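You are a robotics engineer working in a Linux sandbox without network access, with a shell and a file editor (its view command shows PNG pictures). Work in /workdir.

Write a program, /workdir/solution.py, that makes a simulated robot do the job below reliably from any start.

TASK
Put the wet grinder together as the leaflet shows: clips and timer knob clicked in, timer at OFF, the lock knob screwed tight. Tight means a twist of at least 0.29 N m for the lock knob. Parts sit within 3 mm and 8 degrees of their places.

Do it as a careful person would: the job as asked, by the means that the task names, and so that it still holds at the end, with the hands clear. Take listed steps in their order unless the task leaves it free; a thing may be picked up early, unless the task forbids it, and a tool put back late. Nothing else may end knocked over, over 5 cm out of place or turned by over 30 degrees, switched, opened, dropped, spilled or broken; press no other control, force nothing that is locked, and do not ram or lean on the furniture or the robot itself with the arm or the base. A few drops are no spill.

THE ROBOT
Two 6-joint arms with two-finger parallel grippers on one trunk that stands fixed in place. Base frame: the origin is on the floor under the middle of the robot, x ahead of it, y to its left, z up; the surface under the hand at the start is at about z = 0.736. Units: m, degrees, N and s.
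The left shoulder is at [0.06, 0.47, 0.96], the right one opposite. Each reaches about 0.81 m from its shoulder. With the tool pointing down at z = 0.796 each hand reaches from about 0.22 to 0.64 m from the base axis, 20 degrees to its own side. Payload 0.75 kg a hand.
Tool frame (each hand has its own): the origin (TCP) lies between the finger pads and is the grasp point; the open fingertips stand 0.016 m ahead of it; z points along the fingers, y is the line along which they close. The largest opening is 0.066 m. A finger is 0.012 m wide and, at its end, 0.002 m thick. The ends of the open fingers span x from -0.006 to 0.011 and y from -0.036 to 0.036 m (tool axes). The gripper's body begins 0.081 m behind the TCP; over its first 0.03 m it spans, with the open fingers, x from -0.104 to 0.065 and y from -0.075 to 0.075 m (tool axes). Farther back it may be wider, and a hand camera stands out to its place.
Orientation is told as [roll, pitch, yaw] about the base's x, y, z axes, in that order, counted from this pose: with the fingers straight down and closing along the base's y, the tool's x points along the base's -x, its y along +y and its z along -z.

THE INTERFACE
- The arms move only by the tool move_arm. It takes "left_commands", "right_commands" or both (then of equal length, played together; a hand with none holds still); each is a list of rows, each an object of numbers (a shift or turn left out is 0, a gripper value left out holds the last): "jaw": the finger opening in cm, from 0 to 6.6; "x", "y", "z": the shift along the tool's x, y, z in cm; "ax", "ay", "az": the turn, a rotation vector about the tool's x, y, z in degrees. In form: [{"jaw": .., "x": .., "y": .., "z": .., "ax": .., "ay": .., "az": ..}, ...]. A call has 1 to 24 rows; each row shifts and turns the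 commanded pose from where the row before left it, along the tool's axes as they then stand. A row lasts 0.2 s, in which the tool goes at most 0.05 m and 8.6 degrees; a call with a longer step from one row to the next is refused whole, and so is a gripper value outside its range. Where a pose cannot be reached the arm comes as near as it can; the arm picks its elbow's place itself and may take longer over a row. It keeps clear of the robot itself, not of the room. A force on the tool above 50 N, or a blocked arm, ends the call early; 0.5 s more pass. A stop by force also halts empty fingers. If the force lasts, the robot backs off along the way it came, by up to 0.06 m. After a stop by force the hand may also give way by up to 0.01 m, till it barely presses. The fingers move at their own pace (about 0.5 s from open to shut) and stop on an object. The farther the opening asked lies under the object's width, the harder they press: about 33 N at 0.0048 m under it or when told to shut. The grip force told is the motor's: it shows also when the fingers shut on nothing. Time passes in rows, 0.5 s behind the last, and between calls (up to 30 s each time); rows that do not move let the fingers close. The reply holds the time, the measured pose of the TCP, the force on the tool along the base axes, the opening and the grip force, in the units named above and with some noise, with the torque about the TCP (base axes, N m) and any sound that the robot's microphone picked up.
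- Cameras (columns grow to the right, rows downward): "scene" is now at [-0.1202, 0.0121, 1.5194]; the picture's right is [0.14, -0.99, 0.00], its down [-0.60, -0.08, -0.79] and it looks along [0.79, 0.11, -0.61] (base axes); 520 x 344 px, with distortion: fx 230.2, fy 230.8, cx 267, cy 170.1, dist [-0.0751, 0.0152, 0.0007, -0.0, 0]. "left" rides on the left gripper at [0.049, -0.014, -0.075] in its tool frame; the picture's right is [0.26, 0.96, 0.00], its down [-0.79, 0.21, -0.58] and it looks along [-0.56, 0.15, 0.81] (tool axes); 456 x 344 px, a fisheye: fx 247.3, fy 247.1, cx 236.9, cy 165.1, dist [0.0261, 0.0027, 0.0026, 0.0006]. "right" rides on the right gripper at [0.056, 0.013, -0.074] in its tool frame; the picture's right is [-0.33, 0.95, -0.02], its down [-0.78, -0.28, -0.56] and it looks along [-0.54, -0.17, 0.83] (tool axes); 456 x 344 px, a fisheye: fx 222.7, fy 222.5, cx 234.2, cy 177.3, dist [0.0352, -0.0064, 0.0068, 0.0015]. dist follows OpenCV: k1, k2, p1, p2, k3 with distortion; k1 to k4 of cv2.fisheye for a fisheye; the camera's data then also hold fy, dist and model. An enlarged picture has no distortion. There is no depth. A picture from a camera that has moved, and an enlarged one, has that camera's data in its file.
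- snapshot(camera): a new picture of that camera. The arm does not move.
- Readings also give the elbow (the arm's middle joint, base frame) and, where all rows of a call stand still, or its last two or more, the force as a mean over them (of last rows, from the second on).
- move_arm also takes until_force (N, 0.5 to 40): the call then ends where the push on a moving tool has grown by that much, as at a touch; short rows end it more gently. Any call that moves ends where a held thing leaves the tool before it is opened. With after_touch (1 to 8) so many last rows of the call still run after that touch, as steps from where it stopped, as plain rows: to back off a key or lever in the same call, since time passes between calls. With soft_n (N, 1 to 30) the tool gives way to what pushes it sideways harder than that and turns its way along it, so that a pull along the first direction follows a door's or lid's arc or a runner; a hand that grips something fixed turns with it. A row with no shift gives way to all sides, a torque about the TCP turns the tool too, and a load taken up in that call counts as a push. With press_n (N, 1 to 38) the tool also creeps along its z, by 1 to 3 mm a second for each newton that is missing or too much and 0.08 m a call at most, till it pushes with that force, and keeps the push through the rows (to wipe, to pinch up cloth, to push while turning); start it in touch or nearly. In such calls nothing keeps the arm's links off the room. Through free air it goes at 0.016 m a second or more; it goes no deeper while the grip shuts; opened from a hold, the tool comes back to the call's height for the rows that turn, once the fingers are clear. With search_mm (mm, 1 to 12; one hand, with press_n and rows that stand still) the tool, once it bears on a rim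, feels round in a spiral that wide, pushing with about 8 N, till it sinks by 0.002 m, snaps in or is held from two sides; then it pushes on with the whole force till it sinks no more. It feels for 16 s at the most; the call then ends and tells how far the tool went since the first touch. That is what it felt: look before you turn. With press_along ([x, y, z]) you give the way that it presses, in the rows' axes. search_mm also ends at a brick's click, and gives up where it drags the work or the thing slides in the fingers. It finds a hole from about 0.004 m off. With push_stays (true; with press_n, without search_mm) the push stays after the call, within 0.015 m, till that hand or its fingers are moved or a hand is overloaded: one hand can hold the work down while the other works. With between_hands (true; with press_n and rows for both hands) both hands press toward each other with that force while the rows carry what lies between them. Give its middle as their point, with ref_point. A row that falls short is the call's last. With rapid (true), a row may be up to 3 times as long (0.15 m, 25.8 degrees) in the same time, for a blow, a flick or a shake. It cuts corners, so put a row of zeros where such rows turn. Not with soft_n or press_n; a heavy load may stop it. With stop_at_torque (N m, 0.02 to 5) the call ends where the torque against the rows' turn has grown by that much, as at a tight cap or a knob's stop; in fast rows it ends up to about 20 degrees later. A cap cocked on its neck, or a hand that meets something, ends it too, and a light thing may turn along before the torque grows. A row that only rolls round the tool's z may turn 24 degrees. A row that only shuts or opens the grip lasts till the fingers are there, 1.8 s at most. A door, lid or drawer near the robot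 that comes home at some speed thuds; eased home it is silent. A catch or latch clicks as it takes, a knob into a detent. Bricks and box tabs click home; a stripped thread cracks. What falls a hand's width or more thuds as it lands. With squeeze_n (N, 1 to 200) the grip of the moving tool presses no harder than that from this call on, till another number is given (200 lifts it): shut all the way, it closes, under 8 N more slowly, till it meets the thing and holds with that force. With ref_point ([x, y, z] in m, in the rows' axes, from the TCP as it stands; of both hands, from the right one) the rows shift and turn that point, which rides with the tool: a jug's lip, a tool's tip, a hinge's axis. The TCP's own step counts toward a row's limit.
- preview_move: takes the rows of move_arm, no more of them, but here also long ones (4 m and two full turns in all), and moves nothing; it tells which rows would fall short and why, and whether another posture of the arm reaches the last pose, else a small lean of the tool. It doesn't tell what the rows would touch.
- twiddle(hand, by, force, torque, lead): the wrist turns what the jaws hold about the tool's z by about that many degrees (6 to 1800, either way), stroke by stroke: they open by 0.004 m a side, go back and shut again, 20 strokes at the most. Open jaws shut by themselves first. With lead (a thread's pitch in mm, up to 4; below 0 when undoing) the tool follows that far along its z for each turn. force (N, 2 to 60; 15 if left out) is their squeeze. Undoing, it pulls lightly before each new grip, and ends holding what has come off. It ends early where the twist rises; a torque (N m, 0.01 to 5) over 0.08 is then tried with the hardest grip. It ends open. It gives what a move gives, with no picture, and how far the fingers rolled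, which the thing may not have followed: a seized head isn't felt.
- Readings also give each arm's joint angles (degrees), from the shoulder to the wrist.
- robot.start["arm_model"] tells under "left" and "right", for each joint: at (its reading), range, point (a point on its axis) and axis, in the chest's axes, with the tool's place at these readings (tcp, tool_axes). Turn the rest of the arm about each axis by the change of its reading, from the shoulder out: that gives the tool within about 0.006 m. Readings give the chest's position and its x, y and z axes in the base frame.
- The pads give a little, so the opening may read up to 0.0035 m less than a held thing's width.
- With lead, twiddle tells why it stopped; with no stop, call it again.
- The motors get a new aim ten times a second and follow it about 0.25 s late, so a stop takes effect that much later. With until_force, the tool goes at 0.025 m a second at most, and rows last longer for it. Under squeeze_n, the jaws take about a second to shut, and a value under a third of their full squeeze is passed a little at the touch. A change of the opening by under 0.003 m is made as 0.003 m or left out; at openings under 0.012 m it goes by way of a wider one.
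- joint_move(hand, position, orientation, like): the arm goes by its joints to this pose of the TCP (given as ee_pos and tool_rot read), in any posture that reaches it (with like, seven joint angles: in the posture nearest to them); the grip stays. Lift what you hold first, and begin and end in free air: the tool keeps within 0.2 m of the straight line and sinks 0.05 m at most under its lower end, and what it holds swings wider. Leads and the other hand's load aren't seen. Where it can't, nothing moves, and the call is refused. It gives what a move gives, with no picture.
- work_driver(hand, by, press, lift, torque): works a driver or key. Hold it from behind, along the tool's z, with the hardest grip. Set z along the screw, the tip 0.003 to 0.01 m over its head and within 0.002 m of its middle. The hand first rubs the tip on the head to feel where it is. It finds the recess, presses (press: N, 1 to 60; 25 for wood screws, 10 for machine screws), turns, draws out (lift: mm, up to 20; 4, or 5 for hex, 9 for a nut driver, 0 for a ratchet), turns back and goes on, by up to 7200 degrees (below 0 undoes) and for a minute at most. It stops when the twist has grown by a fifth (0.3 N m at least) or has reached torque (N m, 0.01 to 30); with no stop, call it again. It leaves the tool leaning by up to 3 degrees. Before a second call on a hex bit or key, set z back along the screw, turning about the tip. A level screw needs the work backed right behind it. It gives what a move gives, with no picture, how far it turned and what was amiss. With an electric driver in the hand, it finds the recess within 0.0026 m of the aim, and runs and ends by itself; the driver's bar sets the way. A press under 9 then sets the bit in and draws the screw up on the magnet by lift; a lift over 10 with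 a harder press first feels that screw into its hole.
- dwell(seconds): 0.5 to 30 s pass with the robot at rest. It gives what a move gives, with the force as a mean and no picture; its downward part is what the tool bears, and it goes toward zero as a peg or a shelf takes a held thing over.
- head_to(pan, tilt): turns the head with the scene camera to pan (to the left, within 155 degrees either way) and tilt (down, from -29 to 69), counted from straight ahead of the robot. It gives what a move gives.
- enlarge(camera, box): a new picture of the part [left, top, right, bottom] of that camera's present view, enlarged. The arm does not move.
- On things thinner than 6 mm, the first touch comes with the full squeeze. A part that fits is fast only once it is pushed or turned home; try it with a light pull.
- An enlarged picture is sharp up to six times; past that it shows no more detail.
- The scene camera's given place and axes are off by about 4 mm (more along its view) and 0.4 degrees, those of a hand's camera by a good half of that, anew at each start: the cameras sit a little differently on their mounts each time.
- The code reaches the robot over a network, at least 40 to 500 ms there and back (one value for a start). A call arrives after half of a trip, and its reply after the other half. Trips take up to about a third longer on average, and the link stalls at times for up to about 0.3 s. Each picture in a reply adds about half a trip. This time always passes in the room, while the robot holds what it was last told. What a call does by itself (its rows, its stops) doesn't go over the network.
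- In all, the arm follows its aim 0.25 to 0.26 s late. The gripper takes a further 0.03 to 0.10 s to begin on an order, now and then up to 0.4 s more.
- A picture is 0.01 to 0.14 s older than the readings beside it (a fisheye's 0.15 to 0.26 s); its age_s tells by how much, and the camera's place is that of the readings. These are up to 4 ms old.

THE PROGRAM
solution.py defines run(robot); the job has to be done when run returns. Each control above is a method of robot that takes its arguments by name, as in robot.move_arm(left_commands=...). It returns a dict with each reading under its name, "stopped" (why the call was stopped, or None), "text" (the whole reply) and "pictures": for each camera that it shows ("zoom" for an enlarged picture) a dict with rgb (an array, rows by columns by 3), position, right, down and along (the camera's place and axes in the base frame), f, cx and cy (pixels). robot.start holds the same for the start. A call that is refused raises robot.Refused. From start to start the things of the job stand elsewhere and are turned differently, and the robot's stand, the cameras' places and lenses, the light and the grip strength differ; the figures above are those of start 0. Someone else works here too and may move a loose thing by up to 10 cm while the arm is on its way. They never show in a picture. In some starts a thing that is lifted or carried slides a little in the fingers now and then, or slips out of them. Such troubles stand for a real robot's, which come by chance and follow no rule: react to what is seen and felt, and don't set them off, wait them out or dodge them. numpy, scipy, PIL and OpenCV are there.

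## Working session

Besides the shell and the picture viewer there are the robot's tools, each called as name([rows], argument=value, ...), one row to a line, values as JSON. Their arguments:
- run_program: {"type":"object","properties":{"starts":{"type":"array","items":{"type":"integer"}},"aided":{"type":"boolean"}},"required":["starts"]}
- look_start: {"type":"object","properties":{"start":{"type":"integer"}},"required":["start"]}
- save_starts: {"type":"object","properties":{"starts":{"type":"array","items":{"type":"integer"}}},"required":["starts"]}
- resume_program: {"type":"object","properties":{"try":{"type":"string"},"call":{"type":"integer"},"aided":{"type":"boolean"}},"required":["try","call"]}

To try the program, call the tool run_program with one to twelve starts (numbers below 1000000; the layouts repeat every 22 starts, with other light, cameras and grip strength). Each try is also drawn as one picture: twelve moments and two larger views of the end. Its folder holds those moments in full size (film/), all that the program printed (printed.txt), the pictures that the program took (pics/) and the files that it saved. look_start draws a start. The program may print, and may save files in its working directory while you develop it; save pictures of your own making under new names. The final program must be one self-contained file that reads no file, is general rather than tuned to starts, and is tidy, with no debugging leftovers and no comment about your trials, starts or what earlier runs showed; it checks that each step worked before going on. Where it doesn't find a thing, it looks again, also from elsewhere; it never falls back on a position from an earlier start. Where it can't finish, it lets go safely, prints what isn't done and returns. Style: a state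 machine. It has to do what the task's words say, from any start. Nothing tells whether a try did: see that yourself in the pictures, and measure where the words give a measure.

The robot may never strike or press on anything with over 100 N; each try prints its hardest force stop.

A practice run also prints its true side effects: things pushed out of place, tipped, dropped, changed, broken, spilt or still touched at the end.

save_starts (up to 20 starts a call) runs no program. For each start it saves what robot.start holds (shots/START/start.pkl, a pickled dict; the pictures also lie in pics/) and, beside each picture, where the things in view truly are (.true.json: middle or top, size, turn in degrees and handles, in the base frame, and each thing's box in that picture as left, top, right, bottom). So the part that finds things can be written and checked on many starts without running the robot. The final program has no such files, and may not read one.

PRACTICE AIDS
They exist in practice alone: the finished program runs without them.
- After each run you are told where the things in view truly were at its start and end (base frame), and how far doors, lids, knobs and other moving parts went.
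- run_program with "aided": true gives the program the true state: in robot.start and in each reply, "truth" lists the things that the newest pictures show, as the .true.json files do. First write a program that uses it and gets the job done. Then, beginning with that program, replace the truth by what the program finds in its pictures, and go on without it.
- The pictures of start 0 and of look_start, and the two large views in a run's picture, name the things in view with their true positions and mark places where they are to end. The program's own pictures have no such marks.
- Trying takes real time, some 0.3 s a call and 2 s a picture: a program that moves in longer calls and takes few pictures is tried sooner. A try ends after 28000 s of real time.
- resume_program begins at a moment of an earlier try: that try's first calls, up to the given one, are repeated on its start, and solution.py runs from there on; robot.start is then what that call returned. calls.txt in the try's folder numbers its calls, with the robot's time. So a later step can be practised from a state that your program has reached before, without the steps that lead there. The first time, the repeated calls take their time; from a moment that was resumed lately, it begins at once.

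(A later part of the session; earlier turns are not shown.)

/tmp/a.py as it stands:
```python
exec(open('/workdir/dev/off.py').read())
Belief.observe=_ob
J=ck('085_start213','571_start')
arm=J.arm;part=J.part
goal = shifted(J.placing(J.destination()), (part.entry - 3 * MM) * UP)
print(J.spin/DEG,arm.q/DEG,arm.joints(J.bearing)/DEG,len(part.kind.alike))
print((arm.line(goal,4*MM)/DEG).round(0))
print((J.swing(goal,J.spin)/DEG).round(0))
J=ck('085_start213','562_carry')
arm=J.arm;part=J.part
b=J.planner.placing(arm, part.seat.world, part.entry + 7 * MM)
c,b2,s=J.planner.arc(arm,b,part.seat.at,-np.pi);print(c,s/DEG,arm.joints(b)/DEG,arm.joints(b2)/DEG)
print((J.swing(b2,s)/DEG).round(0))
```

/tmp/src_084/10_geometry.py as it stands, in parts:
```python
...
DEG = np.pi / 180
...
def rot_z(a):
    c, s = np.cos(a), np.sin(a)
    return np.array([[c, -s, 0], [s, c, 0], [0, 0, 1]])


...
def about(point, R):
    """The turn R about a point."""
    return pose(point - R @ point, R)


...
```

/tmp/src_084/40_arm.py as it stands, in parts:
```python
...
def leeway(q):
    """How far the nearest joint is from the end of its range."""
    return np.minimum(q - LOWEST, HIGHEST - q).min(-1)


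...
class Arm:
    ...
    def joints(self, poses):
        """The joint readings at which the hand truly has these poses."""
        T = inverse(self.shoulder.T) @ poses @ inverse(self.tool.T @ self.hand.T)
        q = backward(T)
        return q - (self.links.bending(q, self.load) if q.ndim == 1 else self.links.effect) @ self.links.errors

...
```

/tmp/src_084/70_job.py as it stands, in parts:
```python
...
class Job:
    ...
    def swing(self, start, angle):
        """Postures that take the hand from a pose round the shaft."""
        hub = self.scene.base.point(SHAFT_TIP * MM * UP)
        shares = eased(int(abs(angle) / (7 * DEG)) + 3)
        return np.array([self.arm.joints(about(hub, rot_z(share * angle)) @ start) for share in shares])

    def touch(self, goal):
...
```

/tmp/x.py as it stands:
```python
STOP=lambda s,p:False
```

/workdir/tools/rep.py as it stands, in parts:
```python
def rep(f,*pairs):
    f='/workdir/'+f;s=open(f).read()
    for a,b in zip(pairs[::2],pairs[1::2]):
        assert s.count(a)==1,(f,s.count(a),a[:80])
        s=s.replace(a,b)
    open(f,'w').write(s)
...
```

```bash
cd /workdir && sed -n 60,135p src/30_vision.py; grep -H -E "clicked True True" runs/0[678]*/log.txt | awk '{v=$NF; gsub(/\]/,"",v); if (v>4||v<-4) print}' | cut -c1-140; grep -h -E "clicked True True" runs/0[678]*/log.txt | wc -l;  grep -H -E "seated clip" runs/0[678]*/log.txt | awk '{v=$NF; gsub(/\]/,"",v); if (v>4||v<-4) print}' | cut -c1-140;
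```

```text
        local = self.local(points)
        near = (np.abs(local - self.shape.middle) < self.shape.half + limit).all(-1)
        distance = np.full(near.shape, limit)
        if near.any():
            distance[near] = np.minimum(self.shape.distance(local[near]) * self.scale, limit)
        return distance

    def hides(self, points, eye):
        return self.shape.hides(self.local(points), self.local(eye))


class Part(Body):
    def __init__(self, kind):
        super().__init__(kind.shape)
        self.kind, self.name, self.mass = kind, kind.name, kind.mass
        self.footing = np.clip(kind.shape.half[:2].min(), 6 * MM, 20 * MM)  # how far from its middle it may find support
        self.found = self.handled = self.lost_at_seat = False
        self.done = kind.name == "base"
        self.seat = None
        self.last_seen = []

    def lose(self):
        self.found, self.last_seen = self.done, [self.at] + self.last_seen[:3]
        self.lost_at_seat |= bool(self.seat) and np.linalg.norm((self.at - self.seat.at) * FLAT) < 0.03

    def offset(self, place):
        """The twist that takes a place to the part, in the axes of the place's parent."""
        T = self.seen_from(place.parent) @ self.sized(self.kind.alike)
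        return difference(T[(T[:, :3, :3] * place.T[:3, :3]).sum((1, 2)).argmax()], place.T)

    def seated(self):
        """Whether it is in its place, though perhaps not yet pressed or screwed home."""
        play = 8 if self.name == "drum" else 3.5
        return bool(self.seat) and (np.abs(self.offset(self.seat)) < spread((play, play, max(play, self.kind.proud + 0.5)), 6)).all()

    def teeters(self):
        """Whether it is a clip that stands so far out in its slot that a press would topple it."""
        return self.name == "clip" and apply(inverse(self.seat.world), self.point(0.02 * UP))[0] > 2 * MM

    @property
    def goal(self):
        """The pose in which it is best put into its seat."""
        return self.seat.world @ ALLOWANCES.get(self.name, np.eye(4))

    @property
    def entry(self):
        return self.kind.entry * self.scale

    def cloud(self):
        return self.shape.cloud(float(np.clip(self.shape.reach / 14, 2 * MM, 12 * MM))) * self.scale

    def resting(self, spot, R):
        """Its pose when it lies, turned by R, with its middle over a spot of the ground."""
        p = spot - R @ self.shape.middle * self.scale
        p[2] = spot[2] - (self.cloud() @ R[2]).min()
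        return pose(p, R)


def camera_pose(picture):
    u, _, vt = np.linalg.svd(np.array([picture["right"], picture["down"], picture["along"]]).T)
    return pose(picture["position"], u @ vt)


def doubled(normals):
    x, y = normals[..., 0], normals[..., 1]
    return np.stack([x * x - y * y, 2 * x * y], -1)


def sample(image, uv):
    flat = np.asarray(uv, np.float32).reshape(-1, 2)
    grid = np.resize(flat, (len(flat) // 512 + 1, 512, 2))
    values = cv2.remap(image, grid, None, cv2.INTER_LINEAR, borderMode=cv2.BORDER_REPLICATE)
    return values.reshape(-1, *image.shape[2:])[:len(flat)].reshape(uv.shape[:-1] + image.shape[2:])


class View:
runs/060_start59/log.txt:268 580s clicked True True [1.2, -0.4, -0.3, 0.3, 0.5, -0.2]
runs/065_start67/log.txt:248 494s clicked True True [-1.3, 0.1, 2.0, 0.9, -1.1, -2.3]
runs/065_start70/log.txt:246 521s clicked True True [1.3, 0.2, 2.1, 0.3, 0.4, -0.6]
runs/065_start72/log.txt:230 447s clicked True True [1.2, 0.4, 1.3, -0.7, 0.7, -0.5]
runs/065_start72/log.txt:302 570s clicked True True [1.9, -0.1, 1.0, 1.9, -2.3, 4.6]
runs/071_start75/log.txt:200 426s clicked True True [1.8, 0.2, 0.4, 0.0, 0.8, -3.3]
runs/071_start76/log.txt:213 514s clicked True True [-0.6, -0.3, 0.4, 0.1, -0.8, -2.3]
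runs/071_start78/log.txt:271 614s clicked True True [-0.5, -0.1, 1.7, -0.5, 2.7, -0.0]
runs/071_start80/log.txt:259 522s clicked True True [-0.1, 0.1, 1.3, 0.4, -1.2, -0.3]
runs/073_start83/log.txt:321 632s clicked True True [-1.1, 0.2, -0.4, 0.3, -1.3, -0.7]
runs/074_start107/log.txt:356 720s clicked True True [-0.2, 0.7, 1.0, 0.3, 1.1, -0.0]
runs/074_start84/log.txt:255 462s clicked True True [0.6, 0.1, 0.3, 0.1, 1.1, -0.7]
runs/074_start84/log.txt:294 530s clicked True True [0.1, 0.4, 1.9, -0.4, 0.7, -1.2]
runs/074_start85/log.txt:269 553s clicked True True [0.5, 0.4, 0.8, -0.7, -0.4, -1.3]
runs/074_start98/log.txt:341 611s clicked True True [0.1, 0.1, 0.7, -1.4, -1.2, -1.3]
runs/075_start86/log.txt:421 764s clicked True True [0.8, 0.5, 3.3, -0.2, 1.5, -0.3]
runs/076_start108/log.txt:265 476s clicked True True [1.5, -0.4, 0.7, -0.7, -0.8, 5.4]
runs/076_start109/log.txt:228 476s clicked True True [0.4, 0.3, 1.6, 0.3, 0.4, 4.1]
runs/076_start109/log.txt:275 564s clicked True True [-0.4, -0.5, 2.2, -0.7, 0.2, -0.1]
runs/076_start111/log.txt:320 654s clicked True True [1.0, 0.6, 2.6, 0.7, 0.7, 5.0]
runs/076_start112/log.txt:255 520s clicked True True [-0.2, -0.4, 0.1, 0.5, -0.4, -1.2]
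runs/076_start113/log.txt:285 573s clicked True True [1.5, 0.7, 2.2, 0.3, 0.6, -0.2]
runs/077_start114/log.txt:214 444s clicked True True [1.0, 0.1, 0.3, 0.0, 0.6, -0.2]
runs/077_start116/log.txt:234 469s clicked True True [1.0, 0.5, 1.9, 0.2, 1.2, -0.5]
runs/077_start117/log.txt:202 379s clicked True True [1.2, 0.2, 1.0, 0.2, 0.5, 4.5]
runs/077_start118/log.txt:348 817s clicked True True [-1.3, -0.1, 0.5, -0.7, 2.4, -0.7]
runs/077_start119/log.txt:243 468s clicked True True [-1.1, 0.5, 0.4, -0.4, 0.5, -1.9]
runs/077_start120/log.txt:277 635s clicked True True [0.0, -0.6, 0.8, -1.0, -0.3, -2.4]
runs/078_start122/log.txt:217 491s clicked True True [0.3, 0.7, 1.1, 0.5, -0.9, -0.0]
runs/078_start123/log.txt:227 448s clicked True True [-0.2, 0.0, 1.2, -1.3, 0.5, -2.3]
runs/078_start123/log.txt:281 541s clicked True True [0.5, -0.1, 1.4, -0.1, -0.5, -2.4]
runs/078_start124/log.txt:246 504s clicked True True [0.7, 0.6, 0.4, 0.9, 0.5, -2.1]
runs/078_start125/log.txt:320 667s clicked True True [0.1, -0.1, 0.1, -0.1, -0.4, -1.2]
runs/078_start128/log.txt:201 385s clicked True True [-0.417, -0.105, -0.146, 0.682, -0.049, -0.459]
runs/078_start129/log.txt:216 438s clicked True True [-0.898, 0.164, -0.252, -0.168, -0.484, -0.129]
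runs/079_start130/log.txt:300 656s clicked True True [0.557, -0.396, 0.074, -0.469, -0.195, -0.19]
runs/079_start131/log.txt:259 509s clicked True True [-2.3, 0.7, 1.6, -1.3, 1.3, -0.6]
runs/079_start132/log.txt:252 519s clicked True True [0.2, 0.0, 1.3, -0.3, 1.4, -0.5]
runs/079_start136/log.txt:270 567s clicked True True [0.0, 0.0, 1.0, -0.4, 0.7, -1.9]
runs/079_start142/log.txt:335 692s clicked True True [0.6, -0.1, -1.4, 0.3, 0.0, -0.6]
runs/079_start150/log.txt:241 510s clicked True True [2.6, -0.1, -0.3, 0.3, -0.1, -0.4]
runs/079_start150/log.txt:312 648s clicked True True [-0.4, -0.0, 1.2, 0.1, 0.1, -1.1]
runs/080_start131/log.txt:350 658s clicked True True [1.4, 0.6, -0.5, -1.0, -0.7, -0.6]
runs/082_start151/log.txt:214 420s clicked True True [-1.6, -0.5, -0.2, -0.6, 0.8, 4.4]
runs/082_start151/log.txt:294 548s clicked True True [1.3, -0.2, 0.7, -1.3, -3.7, -0.8]
runs/082_start164/log.txt:203 431s clicked True True [-0.654, 0.086, 0.637, 0.525, 0.067, -0.514]
runs/082_start167/log.txt:239 496s clicked True True [-1.1, 0.4, 1.4, -0.2, -1.4, -0.8]
runs/082_start168/log.txt:239 465s clicked True True [-0.6, -0.4, 0.3, 0.1, -0.7, -1.8]
runs/083_start177/log.txt:289 644s clicked True True [0.7, 0.3, 0.7, 0.5, -0.7, -1.7]
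runs/083_start183/log.txt:240 474s clicked True True [0.2, -1.0, 1.6, -1.5, -1.1, -1.1]
runs/083_start183/log.txt:296 558s clicked True True [1.4, -0.6, 4.4, 0.8, 1.6, -2.7]
runs/083_start186/log.txt:212 487s clicked True True [1.4, -0.3, 0.5, 0.5, -0.1, -0.2]
runs/083_start189/log.txt:243 514s clicked True True [0.6, 0.1, 0.6, -0.8, -0.3, -2.0]
runs/083_start194/log.txt:231 435s clicked True True [-0.252, 0.151, -0.088, 0.366, -0.772, -0.737]
runs/083_start195/log.txt:245 479s clicked True True [-0.6, -0.3, 0.1, -0.1, -1.7, -1.3]
runs/083_start195/log.txt:328 621s clicked True True [2.0, -0.4, 3.5, -0.9, -4.6, -0.6]
runs/083_start196/log.txt:321 637s clicked True True [1.8, 0.0, 0.0, 0.2, 0.7, -0.4]
runs/084_start198/log.txt:399 766s clicked True True [-0.3, 0.6, 2.1, 0.2, 0.4, -0.1]
runs/084_start200/log.txt:218 478s clicked True True [-0.4, 0.0, 0.1, -0.0, 0.1, -3.0]
runs/084_start200/log.txt:276 593s clicked True True [0.7, -0.2, 0.9, 0.0, -0.4, -0.3]
runs/084_start201/log.txt:232 438s clicked True True [1.2, -0.1, -0.9, 0.3, 0.5, -2.5]
runs/084_start201/log.txt:311 562s clicked True True [0.4, 0.2, 1.8, 0.0, 1.3, -1.4]
runs/084_start202/log.txt:255 566s clicked True True [0.4, 0.1, 1.6, -0.2, 0.2, -0.7]
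runs/084_start203/log.txt:208 436s clicked True True [0.8, -0.2, -0.2, 0.4, 0.2, -1.3]
runs/084_start204/log.txt:287 573s clicked True True [1.0, -0.1, 1.2, 0.6, -1.3, -0.3]
runs/085_start207/log.txt:244 488s clicked True True [1.7, -0.1, 0.7, 0.2, 0.9, -0.5]
runs/085_start212/log.txt:235 492s clicked True True [-1.9, -1.1, -0.4, 0.9, 0.1, -0.3]
runs/085_start213/log.txt:384 747s clicked True True [1.1, -0.1, -0.7, -2.2, -0.0, -0.3]
runs/085_start214/log.txt:276 604s clicked True True [1.4, 0.3, 0.7, 0.4, 0.4, -2.0]
runs/085_start215/log.txt:304 613s clicked True True [-1.3, -0.3, 0.2, 0.3, 1.9, -1.0]
126
runs/060_start52/log.txt:255 567s seated clip True [-0.335, -0.325, 0.095, -0.181, -0.238, -0.168]
runs/060_start59/log.txt:262 572s seated clip True [-0.5, -0.2, 0.0, -0.3, 0.3, -1.1]
runs/060_start64/log.txt:314 622s seated clip True [1.1, -0.2, 3.0, -0.1, -0.0, -0.4]
runs/065_start66/log.txt:299 668s seated clip True [0.701, -0.781, 0.172, -0.041, -0.332, -0.479]
runs/065_start71/log.txt:206 428s seated clip True [-0.3, 0.9, 0.6, 0.1, -0.4, -0.5]
runs/065_start72/log.txt:212 415s seated clip True [1.7, -0.2, 0.0, 0.1, 0.4, -3.7]
runs/065_start73/log.txt:251 470s seated clip True [-1.0, 0.8, 0.1, 0.1, -0.3, -0.0]
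runs/071_start75/log.txt:194 416s seated clip True [1.4, 0.1, 0.9, -0.1, -0.5, -3.1]
runs/071_start76/log.txt:207 503s seated clip True [1.0, -0.3, 1.5, -0.0, -0.0, -1.9]
runs/071_start76/log.txt:252 597s seated clip False [1.0, 0.1, 0.2, -0.2, 0.3, 4.0]
runs/071_start78/log.txt:201 465s seated clip True [-0.6, -0.5, 1.6, -0.2, -0.2, -0.4]
runs/071_start78/log.txt:251 570s seated clip True [-0.9, -0.8, 0.1, -0.2, -0.0, -0.0]
runs/071_start79/log.txt:206 391s seated clip True [0.7, 0.2, 0.1, 0.1, 0.0, -0.9]
runs/071_start80/log.txt:242 488s seated clip True [0.6, 0.6, 0.8, 0.2, -1.5, -0.4]
runs/071_start80/log.txt:280 557s seated clip True [-0.315, -0.123, -0.064, 0.027, 0.59, -0.465]
runs/073_start83/log.txt:313 617s seated clip True [0.7, 1.1, 0.2, -0.0, 0.0, -0.8]
runs/074_start106/log.txt:199 431s seated clip True [1.0, 0.7, -0.1, 0.3, 0.3, -0.4]
runs/074_start106/log.txt:218 469s seated clip True [0.669, -0.399, 0.513, -0.154, -0.488, -0.137]
runs/074_start107/log.txt:350 711s seated clip True [1.3, 0.0, 0.2, -0.3, 0.6, -1.1]
runs/074_start84/log.txt:247 452s seated clip True [0.837, 0.001, 0.03, 0.04, 0.479, -0.56]
runs/074_start84/log.txt:278 500s seated clip True [-1.8, -0.4, 1.5, 0.1, -0.2, -1.4]
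runs/074_start85/log.txt:214 450s seated clip True [0.4, -0.5, 0.1, -0.2, -1.1, -0.0]
runs/074_start86/log.txt:379 702s seated clip True [0.868, -0.788, 0.145, 0.292, -0.071, -0.599]
runs/074_start98/log.txt:231 445s seated clip True [0.3, -0.2, 0.2, -0.1, 0.2, -3.0]
runs/074_start98/log.txt:319 576s seated clip True [-0.1, 0.2, 0.0, -0.1, -0.0, -1.9]
runs/076_start108/log.txt:255 465s seated clip True [1.6, -0.4, 0.2, -0.3, -0.3, 4.7]
runs/076_start109/log.txt:266 546s seated clip True [-1.2, -1.6, 2.3, -0.1, 0.0, -0.5]
runs/076_start110/log.txt:234 479s seated clip True [-0.7, 0.3, 0.7, 0.2, 0.4, 4.9]
runs/076_start112/log.txt:246 508s seated clip True [0.18, -0.741, 0.08, 0.185, 0.315, -0.418]
runs/076_start113/log.txt:227 473s seated clip True [1.5, -0.4, 0.3, 0.3, -0.0, 4.6]
runs/077_start114/log.txt:208 435s seated clip True [0.736, 0.312, 0.208, -0.048, 0.157, -0.267]
runs/077_start116/log.txt:216 436s seated clip True [0.0, 0.1, 2.3, 0.2, -0.0, -0.6]
runs/077_start117/log.txt:239 443s seated clip True [0.519, -0.248, 0.066, -0.198, -0.113, -0.089]
runs/077_start118/log.txt:261 637s seated clip True [2.1, -0.1, 0.3, 0.0, -0.2, -3.9]
runs/077_start119/log.txt:236 457s seated clip True [-0.9, 0.0, 0.2, -0.3, 0.0, -1.5]
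runs/077_start120/log.txt:261 602s seated clip True [0.9, 0.3, 2.2, 0.0, 1.3, -3.6]
runs/078_start122/log.txt:202 458s seated clip True [0.4, 0.7, 0.2, 0.0, -0.3, -1.3]
runs/078_start122/log.txt:251 564s seated clip True [0.9, -0.5, 0.5, 0.1, 1.1, -0.0]
runs/078_start123/log.txt:266 515s seated clip True [-1.2, 0.2, 0.0, 0.5, 0.3, -2.6]
runs/078_start124/log.txt:228 468s seated clip True [-1.3, 1.1, 0.0, 0.1, 0.0, -2.0]
runs/078_start125/log.txt:312 653s seated clip True [0.1, -0.4, 0.2, 0.0, 0.0, -1.3]
runs/078_start129/log.txt:210 428s seated clip True [-0.833, -0.101, -0.125, -0.039, -0.708, -0.236]
runs/079_start132/log.txt:235 488s seated clip True [-2.3, 0.7, -0.2, 0.0, 1.3, -0.7]
runs/079_start132/log.txt:295 603s seated clip True [1.1, -0.1, 0.1, 0.0, -0.5, -3.8]
runs/079_start136/log.txt:248 522s seated clip True [0.2, -0.7, 0.0, 0.1, 0.7, -2.9]
runs/079_start139/log.txt:235 444s seated clip True [0.6, 0.3, 2.3, -1.3, -0.1, -2.0]
runs/079_start142/log.txt:213 477s seated clip True [0.8, -0.2, 0.0, -0.0, -0.1, -1.7]
runs/079_start150/log.txt:235 500s seated clip True [2.0, 0.1, 0.4, 0.1, 0.6, -0.5]
runs/079_start150/log.txt:294 611s seated clip True [0.5, -0.3, 0.1, 0.3, 0.3, -1.6]
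runs/082_start164/log.txt:197 422s seated clip True [-0.9, -0.6, 0.6, -0.3, 0.0, -0.1]
runs/082_start167/log.txt:222 466s seated clip True [0.7, 0.6, -0.1, 0.4, -0.1, -1.1]
runs/082_start168/log.txt:233 458s seated clip True [-1.0, -0.4, 0.1, 0.0, -0.6, -2.1]
runs/083_start177/log.txt:271 606s seated clip True [-0.5, 0.4, 0.0, 0.2, -0.2, -2.1]
runs/083_start177/log.txt:326 717s seated clip True [-0.9, -1.1, -0.1, -0.3, 0.3, -2.3]
runs/083_start183/log.txt:208 420s seated clip True [0.9, -0.6, 1.3, -0.3, -0.1, 5.2]
runs/083_start183/log.txt:266 514s seated clip True [0.5, 0.8, 0.0, -0.5, 0.1, -1.8]
runs/083_start189/log.txt:233 495s seated clip True [-0.2, -0.7, -0.1, -0.5, 0.1, -2.0]
runs/083_start189/log.txt:324 656s seated clip True [-1.0, 0.4, 0.0, -0.1, -0.5, -2.7]
runs/083_start194/log.txt:224 427s seated clip True [-0.498, 0.217, 0.074, 0.14, -0.702, -0.289]
runs/083_start195/log.txt:217 442s seated clip True [-2.7, -0.9, 0.1, -0.4, -0.6, -0.8]
runs/083_start195/log.txt:239 470s seated clip True [0.9, -0.8, 0.8, -0.2, -1.0, -0.7]
runs/083_start196/log.txt:294 588s seated clip True [-0.6, 1.1, -0.1, -0.5, -0.2, -0.6]
runs/084_start198/log.txt:452 852s seated clip True [-0.5, 0.0, -0.1, 0.1, 0.9, -1.5]
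runs/084_start200/log.txt:211 467s seated clip True [-0.6, 0.1, 0.1, -0.2, -0.2, -2.3]
runs/084_start201/log.txt:220 418s seated clip True [-0.1, 0.8, 0.1, 0.1, 0.2, -2.0]
runs/084_start201/log.txt:273 508s seated clip True [0.4, 0.8, 0.1, -0.5, 0.1, 6.6]
runs/084_start201/log.txt:296 536s seated clip True [-1.6, 0.4, 0.3, -0.0, 0.2, -1.2]
runs/084_start203/log.txt:199 419s seated clip True [0.9, 0.7, -0.0, 0.1, -0.4, -1.1]
runs/084_start204/log.txt:196 402s seated clip True [-0.219, 0.367, -0.015, -0.117, -0.253, -0.257]
runs/084_start206/log.txt:263 544s seated clip True [-0.2, -1.1, 0.3, 0.3, -0.5, -1.0]
runs/085_start207/log.txt:225 453s seated clip True [0.349, -0.143, 0.025, 0.201, 0.1, -0.438]
runs/085_start210/log.txt:209 436s seated clip True [0.38, 0.401, -0.065, -0.07, 0.052, -0.652]
runs/085_start212/log.txt:218 459s seated clip True [-1.7, 0.3, -0.0, 0.2, -0.6, -0.4]
runs/085_start213/log.txt:343 681s seated clip True [1.3, 0.1, 0.1, -0.2, -0.7, -3.1]
runs/085_start214/log.txt:261 571s seated clip True [-0.7, 0.3, 0.4, 0.1, 0.0, -2.3]
runs/085_start215/log.txt:210 449s seated clip True [0.053, 0.403, -0.037, 0.073, -0.135, -0.799]
runs/085_start215/log.txt:295 597s seated clip True [-1.1, 0.6, -0.0, -0.1, 0.4, -1.0]
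```

```bash
cd /workdir && cat > /tmp/e.py <<'E'
from rep import rep
rep('src/70_job.py',
'''        """Postures that take the hand from a pose round the shaft."""''',
'''        """Postures that take the hand from a pose round the shaft, as far as the joints allow."""''',
'''        return np.array([self.arm.joints(about(hub, rot_z(share * angle)) @ start) for share in shares])
''','''        way = np.array([self.arm.joints(about(hub, rot_z(share * angle)) @ start) for share in shares])
        return way[:1 + np.cumprod(leeway(way[1:]) > -3 * DEG).sum()]
''')
E
PYTHONPATH=tools python /tmp/e.py; python /tmp/a.py | sed -n 6,11p; python tools/build.py dev/hook.py dev/dbg.py /tmp/x.py
```

```text
[[ 51.  45.  48.  41.  51. 133.]
 [ 52.  42.  53.  38.  46. 137.]
 [ 54.  40.  57.  34.  41. 144.]
 [ 55.  39.  60.  27.  36. 153.]
 [ 57.  37.  61.  19.  33. 165.]]
0.5524721449811584 -29.999999999999996 [  66.119   40.125   59.998  -36.847   36.338 -126.641] [ 49.707  47.395  46.807  46.964  53.184 121.007]
2918 lines, longest 320
```

run_program(starts=[219,220,221,227,230,238,239])

```text
start 219: the program ran to its end; ended at 1180 s after 530 calls; force stops 2, the hardest at 50 N; side effects: none; picture: runs/086_start219/film.png
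truly, at the start (base frame, m): grinder motor base middle [0.439, -0.055, 0.845], turned -90.0 degrees; drive coupling middle [0.299, -0.282, 0.751], turned 119.0 degrees; grinder drum middle [0.286, 0.204, 0.789], turned 153.0 degrees; seal collar middle [0.311, -0.358, 0.75], turned 112.0 degrees; roller cradle middle [0.568, -0.281, 0.777], turned -86.0 degrees; roller stone middle [0.388, -0.238, 0.773], turned -126.0 degrees; batter wiper middle [0.562, -0.419, 0.766], turned -69.0 degrees; roller stone middle [0.463, -0.369, 0.773], turned -80.0 degrees; batter wiper middle [0.485, -0.425, 0.766], turned 108.0 degrees; pressure sleeve middle [0.403, 0.32, 0.753], turned 170.0 degrees; thrust washer middle [0.324, -0.399, 0.749], turned -126.0 degrees; drum cover middle [0.609, 0.245, 0.756], turned -103.0 degrees; axle clip middle [0.354, -0.345, 0.75], turned 35.0 degrees; axle clip middle [0.404, -0.368, 0.75], turned 142.0 degrees; lock knob middle [0.349, -0.467, 0.759], turned 106.0 degrees; timer knob middle [0.375, -0.407, 0.757], turned -56.0 degrees
truly, at the end (base frame, m): grinder motor base middle [0.364, -0.035, 0.845], turned -88.0 degrees; grinder drum middle [0.386, -0.034, 0.875], turned -167.0 degrees; seal collar middle [0.385, -0.034, 0.884], turned -163.0 degrees; roller cradle middle [0.385, -0.034, 0.884], turned -88.0 degrees; roller stone middle [0.384, 0.012, 0.872], turned 92.0 degrees; batter wiper middle [0.321, -0.037, 0.881], turned 92.0 degrees; roller stone middle [0.387, -0.081, 0.872], turned -89.0 degrees; batter wiper middle [0.449, -0.032, 0.881], turned -88.0 degrees; pressure sleeve middle [0.386, -0.034, 0.926], turned -168.0 degrees; thrust washer middle [0.385, -0.034, 0.94], turned -21.0 degrees; drum cover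 middle [0.386, -0.035, 0.927], turned -133.0 degrees; axle clip middle [0.388, -0.109, 0.891], turned 92.0 degrees; axle clip middle [0.383, 0.041, 0.891], turned -85.0 degrees; lock knob middle [0.386, -0.034, 0.959], turned -139.0 degrees; timer knob middle [0.264, -0.103, 0.832], turned -87.0 degrees; parts board middle [0.462, -0.363, 0.741], turned -84.0 degrees
the left arm was stopped: stopped in row 4 (left hand): the held thing left the tool; the commanded pose is now the measured one
the drum has slipped out of the fingers
the clip is not where it was
The grinder is put together.
left: []

start 220: the program ran to its end; ended at 410 s after 193 calls; force stops 13, the hardest at 50 N; side effects: none; picture: runs/086_start220/film.png
truly, at the start (base frame, m): grinder motor base middle [0.596, 0.03, 0.845], turned -89.0 degrees; drive coupling middle [0.418, -0.153, 0.751], turned 49.0 degrees; grinder drum middle [0.5, 0.331, 0.791], turned 11.0 degrees; seal collar middle [0.384, -0.247, 0.75], turned -4.0 degrees; roller cradle middle [0.687, -0.236, 0.778], turned 76.0 degrees; roller stone middle [0.563, -0.152, 0.774], turned -42.0 degrees; batter wiper middle [0.704, -0.355, 0.767], turned 80.0 degrees; roller stone middle [0.557, -0.284, 0.773], turned 85.0 degrees; batter wiper middle [0.514, -0.353, 0.767], turned 113.0 degrees; thrust washer middle [0.4, -0.288, 0.75], turned -83.0 degrees; drum cover middle [0.767, 0.286, 0.759], turned -15.0 degrees; axle clip middle [0.44, -0.21, 0.75], turned 93.0 degrees; axle clip middle [0.478, -0.256, 0.75], turned -153.0 degrees; lock knob middle [0.419, -0.365, 0.76], turned -104.0 degrees; timer knob middle [0.45, -0.307, 0.758], turned 152.0 degrees; parts board middle [0.558,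 -0.279, 0.743], turned -93.0 degrees
truly, at the end (base frame, m): grinder motor base middle [0.424, 0.008, 0.845], turned -94.0 degrees; grinder drum middle [0.445, 0.006, 0.875], turned -4.0 degrees; roller cradle middle [0.445, 0.006, 0.883], turned 53.0 degrees; roller stone middle [0.635, -0.17, 0.774], turned 144.0 degrees; batter wiper middle [0.704, -0.355, 0.767], turned 80.0 degrees; roller stone middle [0.557, -0.284, 0.773], turned 85.0 degrees; batter wiper middle [0.514, -0.353, 0.767], turned 113.0 degrees; pressure sleeve middle [0.635, 0.436, 0.756], turned 179.0 degrees; thrust washer middle [0.4, -0.288, 0.75], turned -83.0 degrees; drum cover middle [0.767, 0.286, 0.759], turned -15.0 degrees; axle clip middle [0.44, -0.21, 0.75], turned 91.0 degrees; axle clip middle [0.478, -0.256, 0.75], turned -153.0 degrees; lock knob middle [0.419, -0.365, 0.76], turned -104.0 degrees; timer knob middle [0.45, -0.307, 0.758], turned 152.0 degrees
 the force on the tool passed its limit at 50 N (the readings are from after the stop); the commanded pose is now the measured one
the right arm was stopped: stopped in row 4 (right hand): the force on the tool passed its limit at 50 N (the readings are from after the stop); the commanded pose is now the measured one
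the right arm was stopped: stopped in row 5 (right hand): the force on the tool passed its limit at 50 N (the readings are from after the stop); the commanded pose is now the measured one
the right arm was stopped: stopped in row 6 (right hand): the force on the tool passed its limit at 50 N (the readings are from after the stop); the commanded pose is now the measured one
the right arm was stopped: stopped in row 4 (right hand): the force on the tool passed its limit at 50 N (the readings are from after the stop); the commanded pose is now the measured one
the right arm was stopped: stopped in row 5 (right hand): the force on the tool passed its limit at 50 N (the readings are from after the stop); the commanded pose is now the measured one
the right arm was stopped: stopped in row 3 (right hand): the force on the tool passed its limit at 50 N (the readings are from after the stop); the commanded pose is now the measured one
the right arm was stopped: stopped in row 4 (right hand): the force on the tool passed its limit at 50 N (the readings are from after the stop); the commanded pose is now the measured one
the right arm was stopped: stopped in row 5 (right hand): the force on the tool passed its limit at 50 N (the readings are from after the stop); the commanded pose is now the measured one
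the right arm was stopped: stopped in row 5 (right hand): the force on the tool passed its limit at 50 N (the readings are from after the stop); the commanded pose is now the measured one
the right arm was stopped: stopped in row 4 (right hand): the force on the tool passed its limit at 50 N (the readings are from after the stop); the commanded pose is now the measured one
the right arm was stopped: stopped in row 6 (right hand): the force on the tool passed its limit at 50 N (the readings are from after the stop); the commanded pose is now the measured one
the right arm was stopped: stopped in row 7 (right hand): the force on the tool passed its limit at 50 N (the readings are from after the stop); the commanded pose is now the measured one
Not put on: stone, stone, clip, clip, wiper, wiper, sleeve, washer, lock knob, cover, timer knob
left: ['stone']

start 221: the program ran to its end; ended at 1133 s after 576 calls; force stops 0; side effects: none; picture: runs/086_start221/film.png
truly, at the start (base frame, m): grinder motor base middle [0.552, 0.001, 0.847], turned 101.0 degrees; drive coupling middle [0.389, -0.302, 0.754], turned -85.0 degrees; grinder drum middle [0.405, 0.322, 0.793], turned 167.0 degrees; seal collar middle [0.489, -0.312, 0.753], turned 4.0 degrees; roller cradle middle [0.688, -0.251, 0.78], turned -126.0 degrees; roller stone middle [0.552, -0.254, 0.776], turned -76.0 degrees; batter wiper middle [0.709, -0.368, 0.769], turned 136.0 degrees; roller stone middle [0.573, -0.351, 0.775], turned 104.0 degrees; batter wiper middle [0.587, -0.411, 0.769], turned 87.0 degrees; thrust washer middle [0.439, -0.411, 0.752], turned 4.0 degrees; drum cover middle [0.682, 0.271, 0.761], turned 150.0 degrees; axle clip middle [0.443, -0.353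, 0.753], turned -46.0 degrees; axle clip middle [0.545, -0.443, 0.753], turned 51.0 degrees; lock knob middle [0.438, -0.49, 0.762], turned 125.0 degrees; timer knob middle [0.508, -0.374, 0.76], turned 121.0 degrees; parts board middle [0.572, -0.347, 0.745], turned -76.0 degrees
truly, at the end (base frame, m): grinder motor base middle [0.441, -0.007, 0.847], turned 100.0 degrees; grinder drum middle [0.42, -0.01, 0.877], turned 129.0 degrees; seal collar middle [0.42, -0.011, 0.886], turned -3.0 degrees; roller cradle middle [0.42, -0.011, 0.885], turned 99.0 degrees; roller stone middle [0.428, -0.057, 0.873], turned 98.0 degrees; batter wiper middle [0.482, -0.002, 0.882], turned -82.0 degrees; roller stone middle [0.413, 0.035, 0.873], turned 99.0 degrees; batter wiper middle [0.358, -0.021, 0.882], turned 100.0 degrees; pressure sleeve middle [0.42, -0.011, 0.927], turned 147.0 degrees; thrust washer middle [0.42, -0.011, 0.941], turned 85.0 degrees; drum cover middle [0.42, -0.011, 0.928], turned 120.0 degrees; axle clip middle [0.431, -0.084, 0.892], turned 98.0 degrees; axle clip middle [0.409, 0.062, 0.892], turned -81.0 degrees; lock knob middle [0.42, -0.011, 0.96], turned 45.0 degrees; timer knob middle [0.528, 0.074, 0.835], turned 98.0 degrees
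the fingers did not get hold of the wiper
The grinder is put together.
left: []

start 227: the program ran to its end; ended at 1173 s after 593 calls; force stops 1, the hardest at 50 N; side effects: none; picture: runs/086_start227/film.png
truly, at the start (base frame, m): grinder motor base middle [0.574, 0.039, 0.842], turned 86.0 degrees; drive coupling middle [0.418, -0.191, 0.752], turned 61.0 degrees; grinder drum middle [0.397, 0.275, 0.79], turned 10.0 degrees; seal collar middle [0.416, -0.269, 0.751], turned 128.0 degrees; roller cradle middle [0.681, -0.268, 0.777], turned -81.0 degrees; roller stone middle [0.569, -0.224, 0.774], turned 89.0 degrees; batter wiper middle [0.676, -0.412, 0.767], turned 173.0 degrees; roller stone middle [0.555, -0.31, 0.773], turned 82.0 degrees; batter wiper middle [0.481, -0.332, 0.767], turned 49.0 degrees; pressure sleeve middle [0.529, 0.416, 0.756], turned -174.0 degrees; thrust washer middle [0.389, -0.3, 0.751], turned -71.0 degrees; drum cover middle [0.629, 0.339, 0.759], turned -143.0 degrees; axle clip middle [0.485, -0.211, 0.758], turned 34.0 degrees; axle clip middle [0.454, -0.224, 0.751], turned 52.0 degrees; lock knob middle [0.401, -0.381, 0.76], turned 76.0 degrees; timer knob middle [0.447, -0.352, 0.758], turned -13.0 degrees
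truly, at the end (base frame, m): grinder motor base middle [0.449, -0.003, 0.842], turned 86.0 degrees; grinder drum middle [0.428, -0.002, 0.87], turned -20.0 degrees; roller cradle middle [0.428, -0.002, 0.878], turned -94.0 degrees; roller stone middle [0.431, 0.041, 0.867], turned 86.0 degrees; batter wiper middle [0.488, -0.007, 0.875], turned -94.0 degrees; roller stone middle [0.425, -0.043, 0.867], turned 86.0 degrees; batter wiper middle [0.369, 0.002, 0.875], turned 85.0 degrees; pressure sleeve middle [0.429, -0.002, 0.918], turned 113.0 degrees; thrust washer middle [0.429, -0.002, 0.931], turned -95.0 degrees; drum cover middle [0.428, -0.002, 0.918], turned 172.0 degrees; axle clip middle [0.423, -0.072, 0.884], turned 86.0 degrees; axle clip middle [0.434, 0.068, 0.884], turned -92.0 degrees; lock knob middle [0.429, -0.002, 0.949], turned -156.0 degrees; timer knob middle [0.549, 0.051, 0.83], turned 83.0 degrees
the clip does not go into its place
The grinder is put together.
left: []

start 230: the program ran to its end; ended at 1063 s after 527 calls; force stops 0; side effects: none; picture: runs/086_start230/film.png
truly, at the start (base frame, m): grinder motor base middle [0.532, -0.067, 0.852], turned -90.0 degrees; drive coupling middle [0.289, -0.261, 0.758], turned -79.0 degrees; grinder drum middle [0.417, 0.165, 0.796], turned -160.0 degrees; seal collar middle [0.399, -0.34, 0.757], turned -58.0 degrees; roller cradle middle [0.587, -0.307, 0.784], turned -89.0 degrees; roller stone middle [0.476, -0.287, 0.78], turned 92.0 degrees; batter wiper middle [0.575, -0.447, 0.773], turned -107.0 degrees; roller stone middle [0.48, -0.366, 0.78], turned 87.0 degrees; batter wiper middle [0.453, -0.462, 0.773], turned -15.0 degrees; pressure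 sleeve middle [0.542, 0.299, 0.761], turned -18.0 degrees; thrust washer middle [0.336, -0.428, 0.756], turned 48.0 degrees; drum cover middle [0.742, 0.2, 0.764], turned 23.0 degrees; axle clip middle [0.419, -0.266, 0.757], turned 96.0 degrees; axle clip middle [0.312, -0.387, 0.757], turned 136.0 degrees; lock knob middle [0.28, -0.474, 0.756], turned 120.0 degrees; timer knob middle [0.382, -0.433, 0.764], turned 40.0 degrees
truly, at the end (base frame, m): grinder motor base middle [0.374, -0.062, 0.852], turned -88.0 degrees; grinder drum middle [0.396, -0.061, 0.882], turned -144.0 degrees; roller cradle middle [0.396, -0.062, 0.891], turned -89.0 degrees; roller stone middle [0.394, -0.015, 0.879], turned -89.0 degrees; batter wiper middle [0.459, -0.06, 0.888], turned -89.0 degrees; roller stone middle [0.398, -0.107, 0.879], turned 91.0 degrees; batter wiper middle [0.333, -0.063, 0.888], turned 92.0 degrees; pressure sleeve middle [0.396, -0.061, 0.933], turned -25.0 degrees; thrust washer middle [0.395, -0.061, 0.947], turned 50.0 degrees; drum cover middle [0.396, -0.062, 0.933], turned 35.0 degrees; axle clip middle [0.394, 0.013, 0.898], turned -87.0 degrees; axle clip middle [0.398, -0.136, 0.898], turned 85.0 degrees; lock knob middle [0.396, -0.061, 0.966], turned 46.0 degrees; timer knob middle [0.275, -0.13, 0.84], turned -87.0 degrees; parts board middle [0.481, -0.389, 0.749], turned -88.0 degrees
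The grinder is put together.
left: []

start 238: the program ran to its end; ended at 1137 s after 596 calls; force stops 1, the hardest at 50 N; side effects: none; picture: runs/086_start238/film.png
truly, at the start (base frame, m): grinder motor base middle [0.554, -0.011, 0.86], turned -105.0 degrees; drive coupling middle [0.382, -0.214, 0.766], turned -161.0 degrees; grinder drum middle [0.476, 0.286, 0.806], turned -35.0 degrees; seal collar middle [0.316, -0.255, 0.755], turned -128.0 degrees; roller cradle middle [0.608, -0.27, 0.792], turned 73.0 degrees; roller stone middle [0.508, -0.219, 0.788], turned 86.0 degrees; batter wiper middle [0.642, -0.418, 0.781], turned -69.0 degrees; roller stone middle [0.501, -0.314, 0.788], turned 86.0 degrees; batter wiper middle [0.497, -0.401, 0.781], turned 47.0 degrees; thrust washer middle [0.37, -0.298, 0.764], turned -117.0 degrees; drum cover middle [0.759, 0.244, 0.773], turned -173.0 degrees; axle clip middle [0.444, -0.214, 0.772], turned 116.0 degrees; axle clip middle [0.446, -0.263, 0.772], turned 25.0 degrees; lock knob middle [0.284, -0.374, 0.764], turned 177.0 degrees; timer knob middle [0.411, -0.361, 0.772], turned 165.0 degrees; parts board middle [0.503, -0.309, 0.757], turned -94.0 degrees
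truly, at the end (base frame, m): grinder motor base middle [0.4, -0.002, 0.86], turned -104.0 degrees; grinder drum middle [0.421, -0.007, 0.89], turned -68.0 degrees; seal collar middle [0.421, -0.008, 0.899], turned -72.0 degrees; roller cradle middle [0.421, -0.008, 0.899], turned 75.0 degrees; roller stone middle [0.433, 0.036, 0.887], turned 76.0 degrees; batter wiper middle [0.36, 0.008, 0.895], turned 75.0 degrees; roller stone middle [0.41, -0.053, 0.887], turned 76.0 degrees; batter wiper middle [0.483, -0.024, 0.895], turned -104.0 degrees; pressure sleeve middle [0.421, -0.007, 0.941], turned 48.0 degrees; thrust washer middle [0.421, -0.007, 0.955], turned -142.0 degrees; drum cover middle [0.421, -0.008, 0.941], turned -133.0 degrees; axle clip middle [0.44, 0.064, 0.906], turned 76.0 degrees; axle clip middle [0.402, -0.08, 0.906], turned 76.0 degrees; lock knob middle [0.421, -0.007, 0.974], turned 72.0 degrees; timer knob middle [0.286, -0.041, 0.848], turned -105.0 degrees; parts board middle [0.503, -0.309, 0.757], turned -94.0 degrees
the left arm was stopped: stopped in row 8 (left hand): the held thing left the tool; the commanded pose is now the measured one
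the drum has slipped out of the fingers
the left arm was stopped: stopped in row 7 (left hand): the held thing left the tool; the commanded pose is now the measured one
the drum has slipped out of the fingers
the wiper does not go into its place
the wiper does not go into its place
the fingers did not get hold of the cover
The grinder is put together.
left: []

start 239: the program ran to its end; ended at 999 s after 514 calls; force stops 0; side effects: none; picture: runs/086_start239/film.png
truly, at the start (base frame, m): grinder motor base middle [0.506, -0.103, 0.853], turned -87.0 degrees; drive coupling middle [0.364, -0.299, 0.758], turned 175.0 degrees; grinder drum middle [0.359, 0.182, 0.796], turned -161.0 degrees; seal collar middle [0.374, -0.379, 0.757], turned -159.0 degrees; roller cradle middle [0.634, -0.344, 0.785], turned -111.0 degrees; roller stone middle [0.516, -0.313, 0.781], turned 95.0 degrees; batter wiper middle [0.678, -0.485, 0.774], turned 170.0 degrees; roller stone middle [0.525, -0.407, 0.781], turned 98.0 degrees; batter wiper middle [0.547, -0.522, 0.774], turned 178.0 degrees; pressure sleeve middle [0.523, 0.247, 0.761], turned -136.0 degrees; thrust washer middle [0.39, -0.476, 0.756], turned 140.0 degrees; drum cover middle [0.699, 0.192, 0.764], turned 58.0 degrees; axle clip middle [0.436, -0.302, 0.757], turned 173.0 degrees; axle clip middle [0.421, -0.338, 0.757], turned -38.0 degrees; lock knob middle [0.405, -0.542, 0.766], turned -99.0 degrees; timer knob middle [0.445, -0.475, 0.764], turned 1.0 degrees
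truly, at the end (base frame, m): grinder motor base middle [0.359, -0.093, 0.853], turned -81.0 degrees; grinder drum middle [0.38, -0.089, 0.883], turned 119.0 degrees; roller cradle middle [0.381, -0.089, 0.891], turned -81.0 degrees; roller stone middle [0.389, -0.135, 0.88], turned 99.0 degrees; batter wiper middle [0.318, -0.099, 0.888], turned 99.0 degrees; roller stone middle [0.373, -0.043, 0.88], turned -81.0 degrees; batter wiper middle [0.444, -0.079, 0.888], turned -83.0 degrees; pressure sleeve middle [0.38, -0.089, 0.934], turned -93.0 degrees; thrust washer middle [0.38, -0.089, 0.948], turned -130.0 degrees; drum cover middle [0.381, -0.089, 0.935], turned 26.0 degrees; axle clip middle [0.393, -0.163, 0.899], turned 99.0 degrees; axle clip middle [0.369, -0.015, 0.899], turned -78.0 degrees; lock knob middle [0.38, -0.089, 0.967], turned 38.0 degrees; timer knob middle [0.268, -0.173, 0.84], turned -80.0 degrees; parts board middle [0.525, -0.411, 0.749], turned -85.0 degrees
the left arm was stopped: stopped in row 15 (left hand): the arm was blocked; the commanded pose is now the measured one
the sleeve is not where it was
The grinder is put together.
left: []
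```

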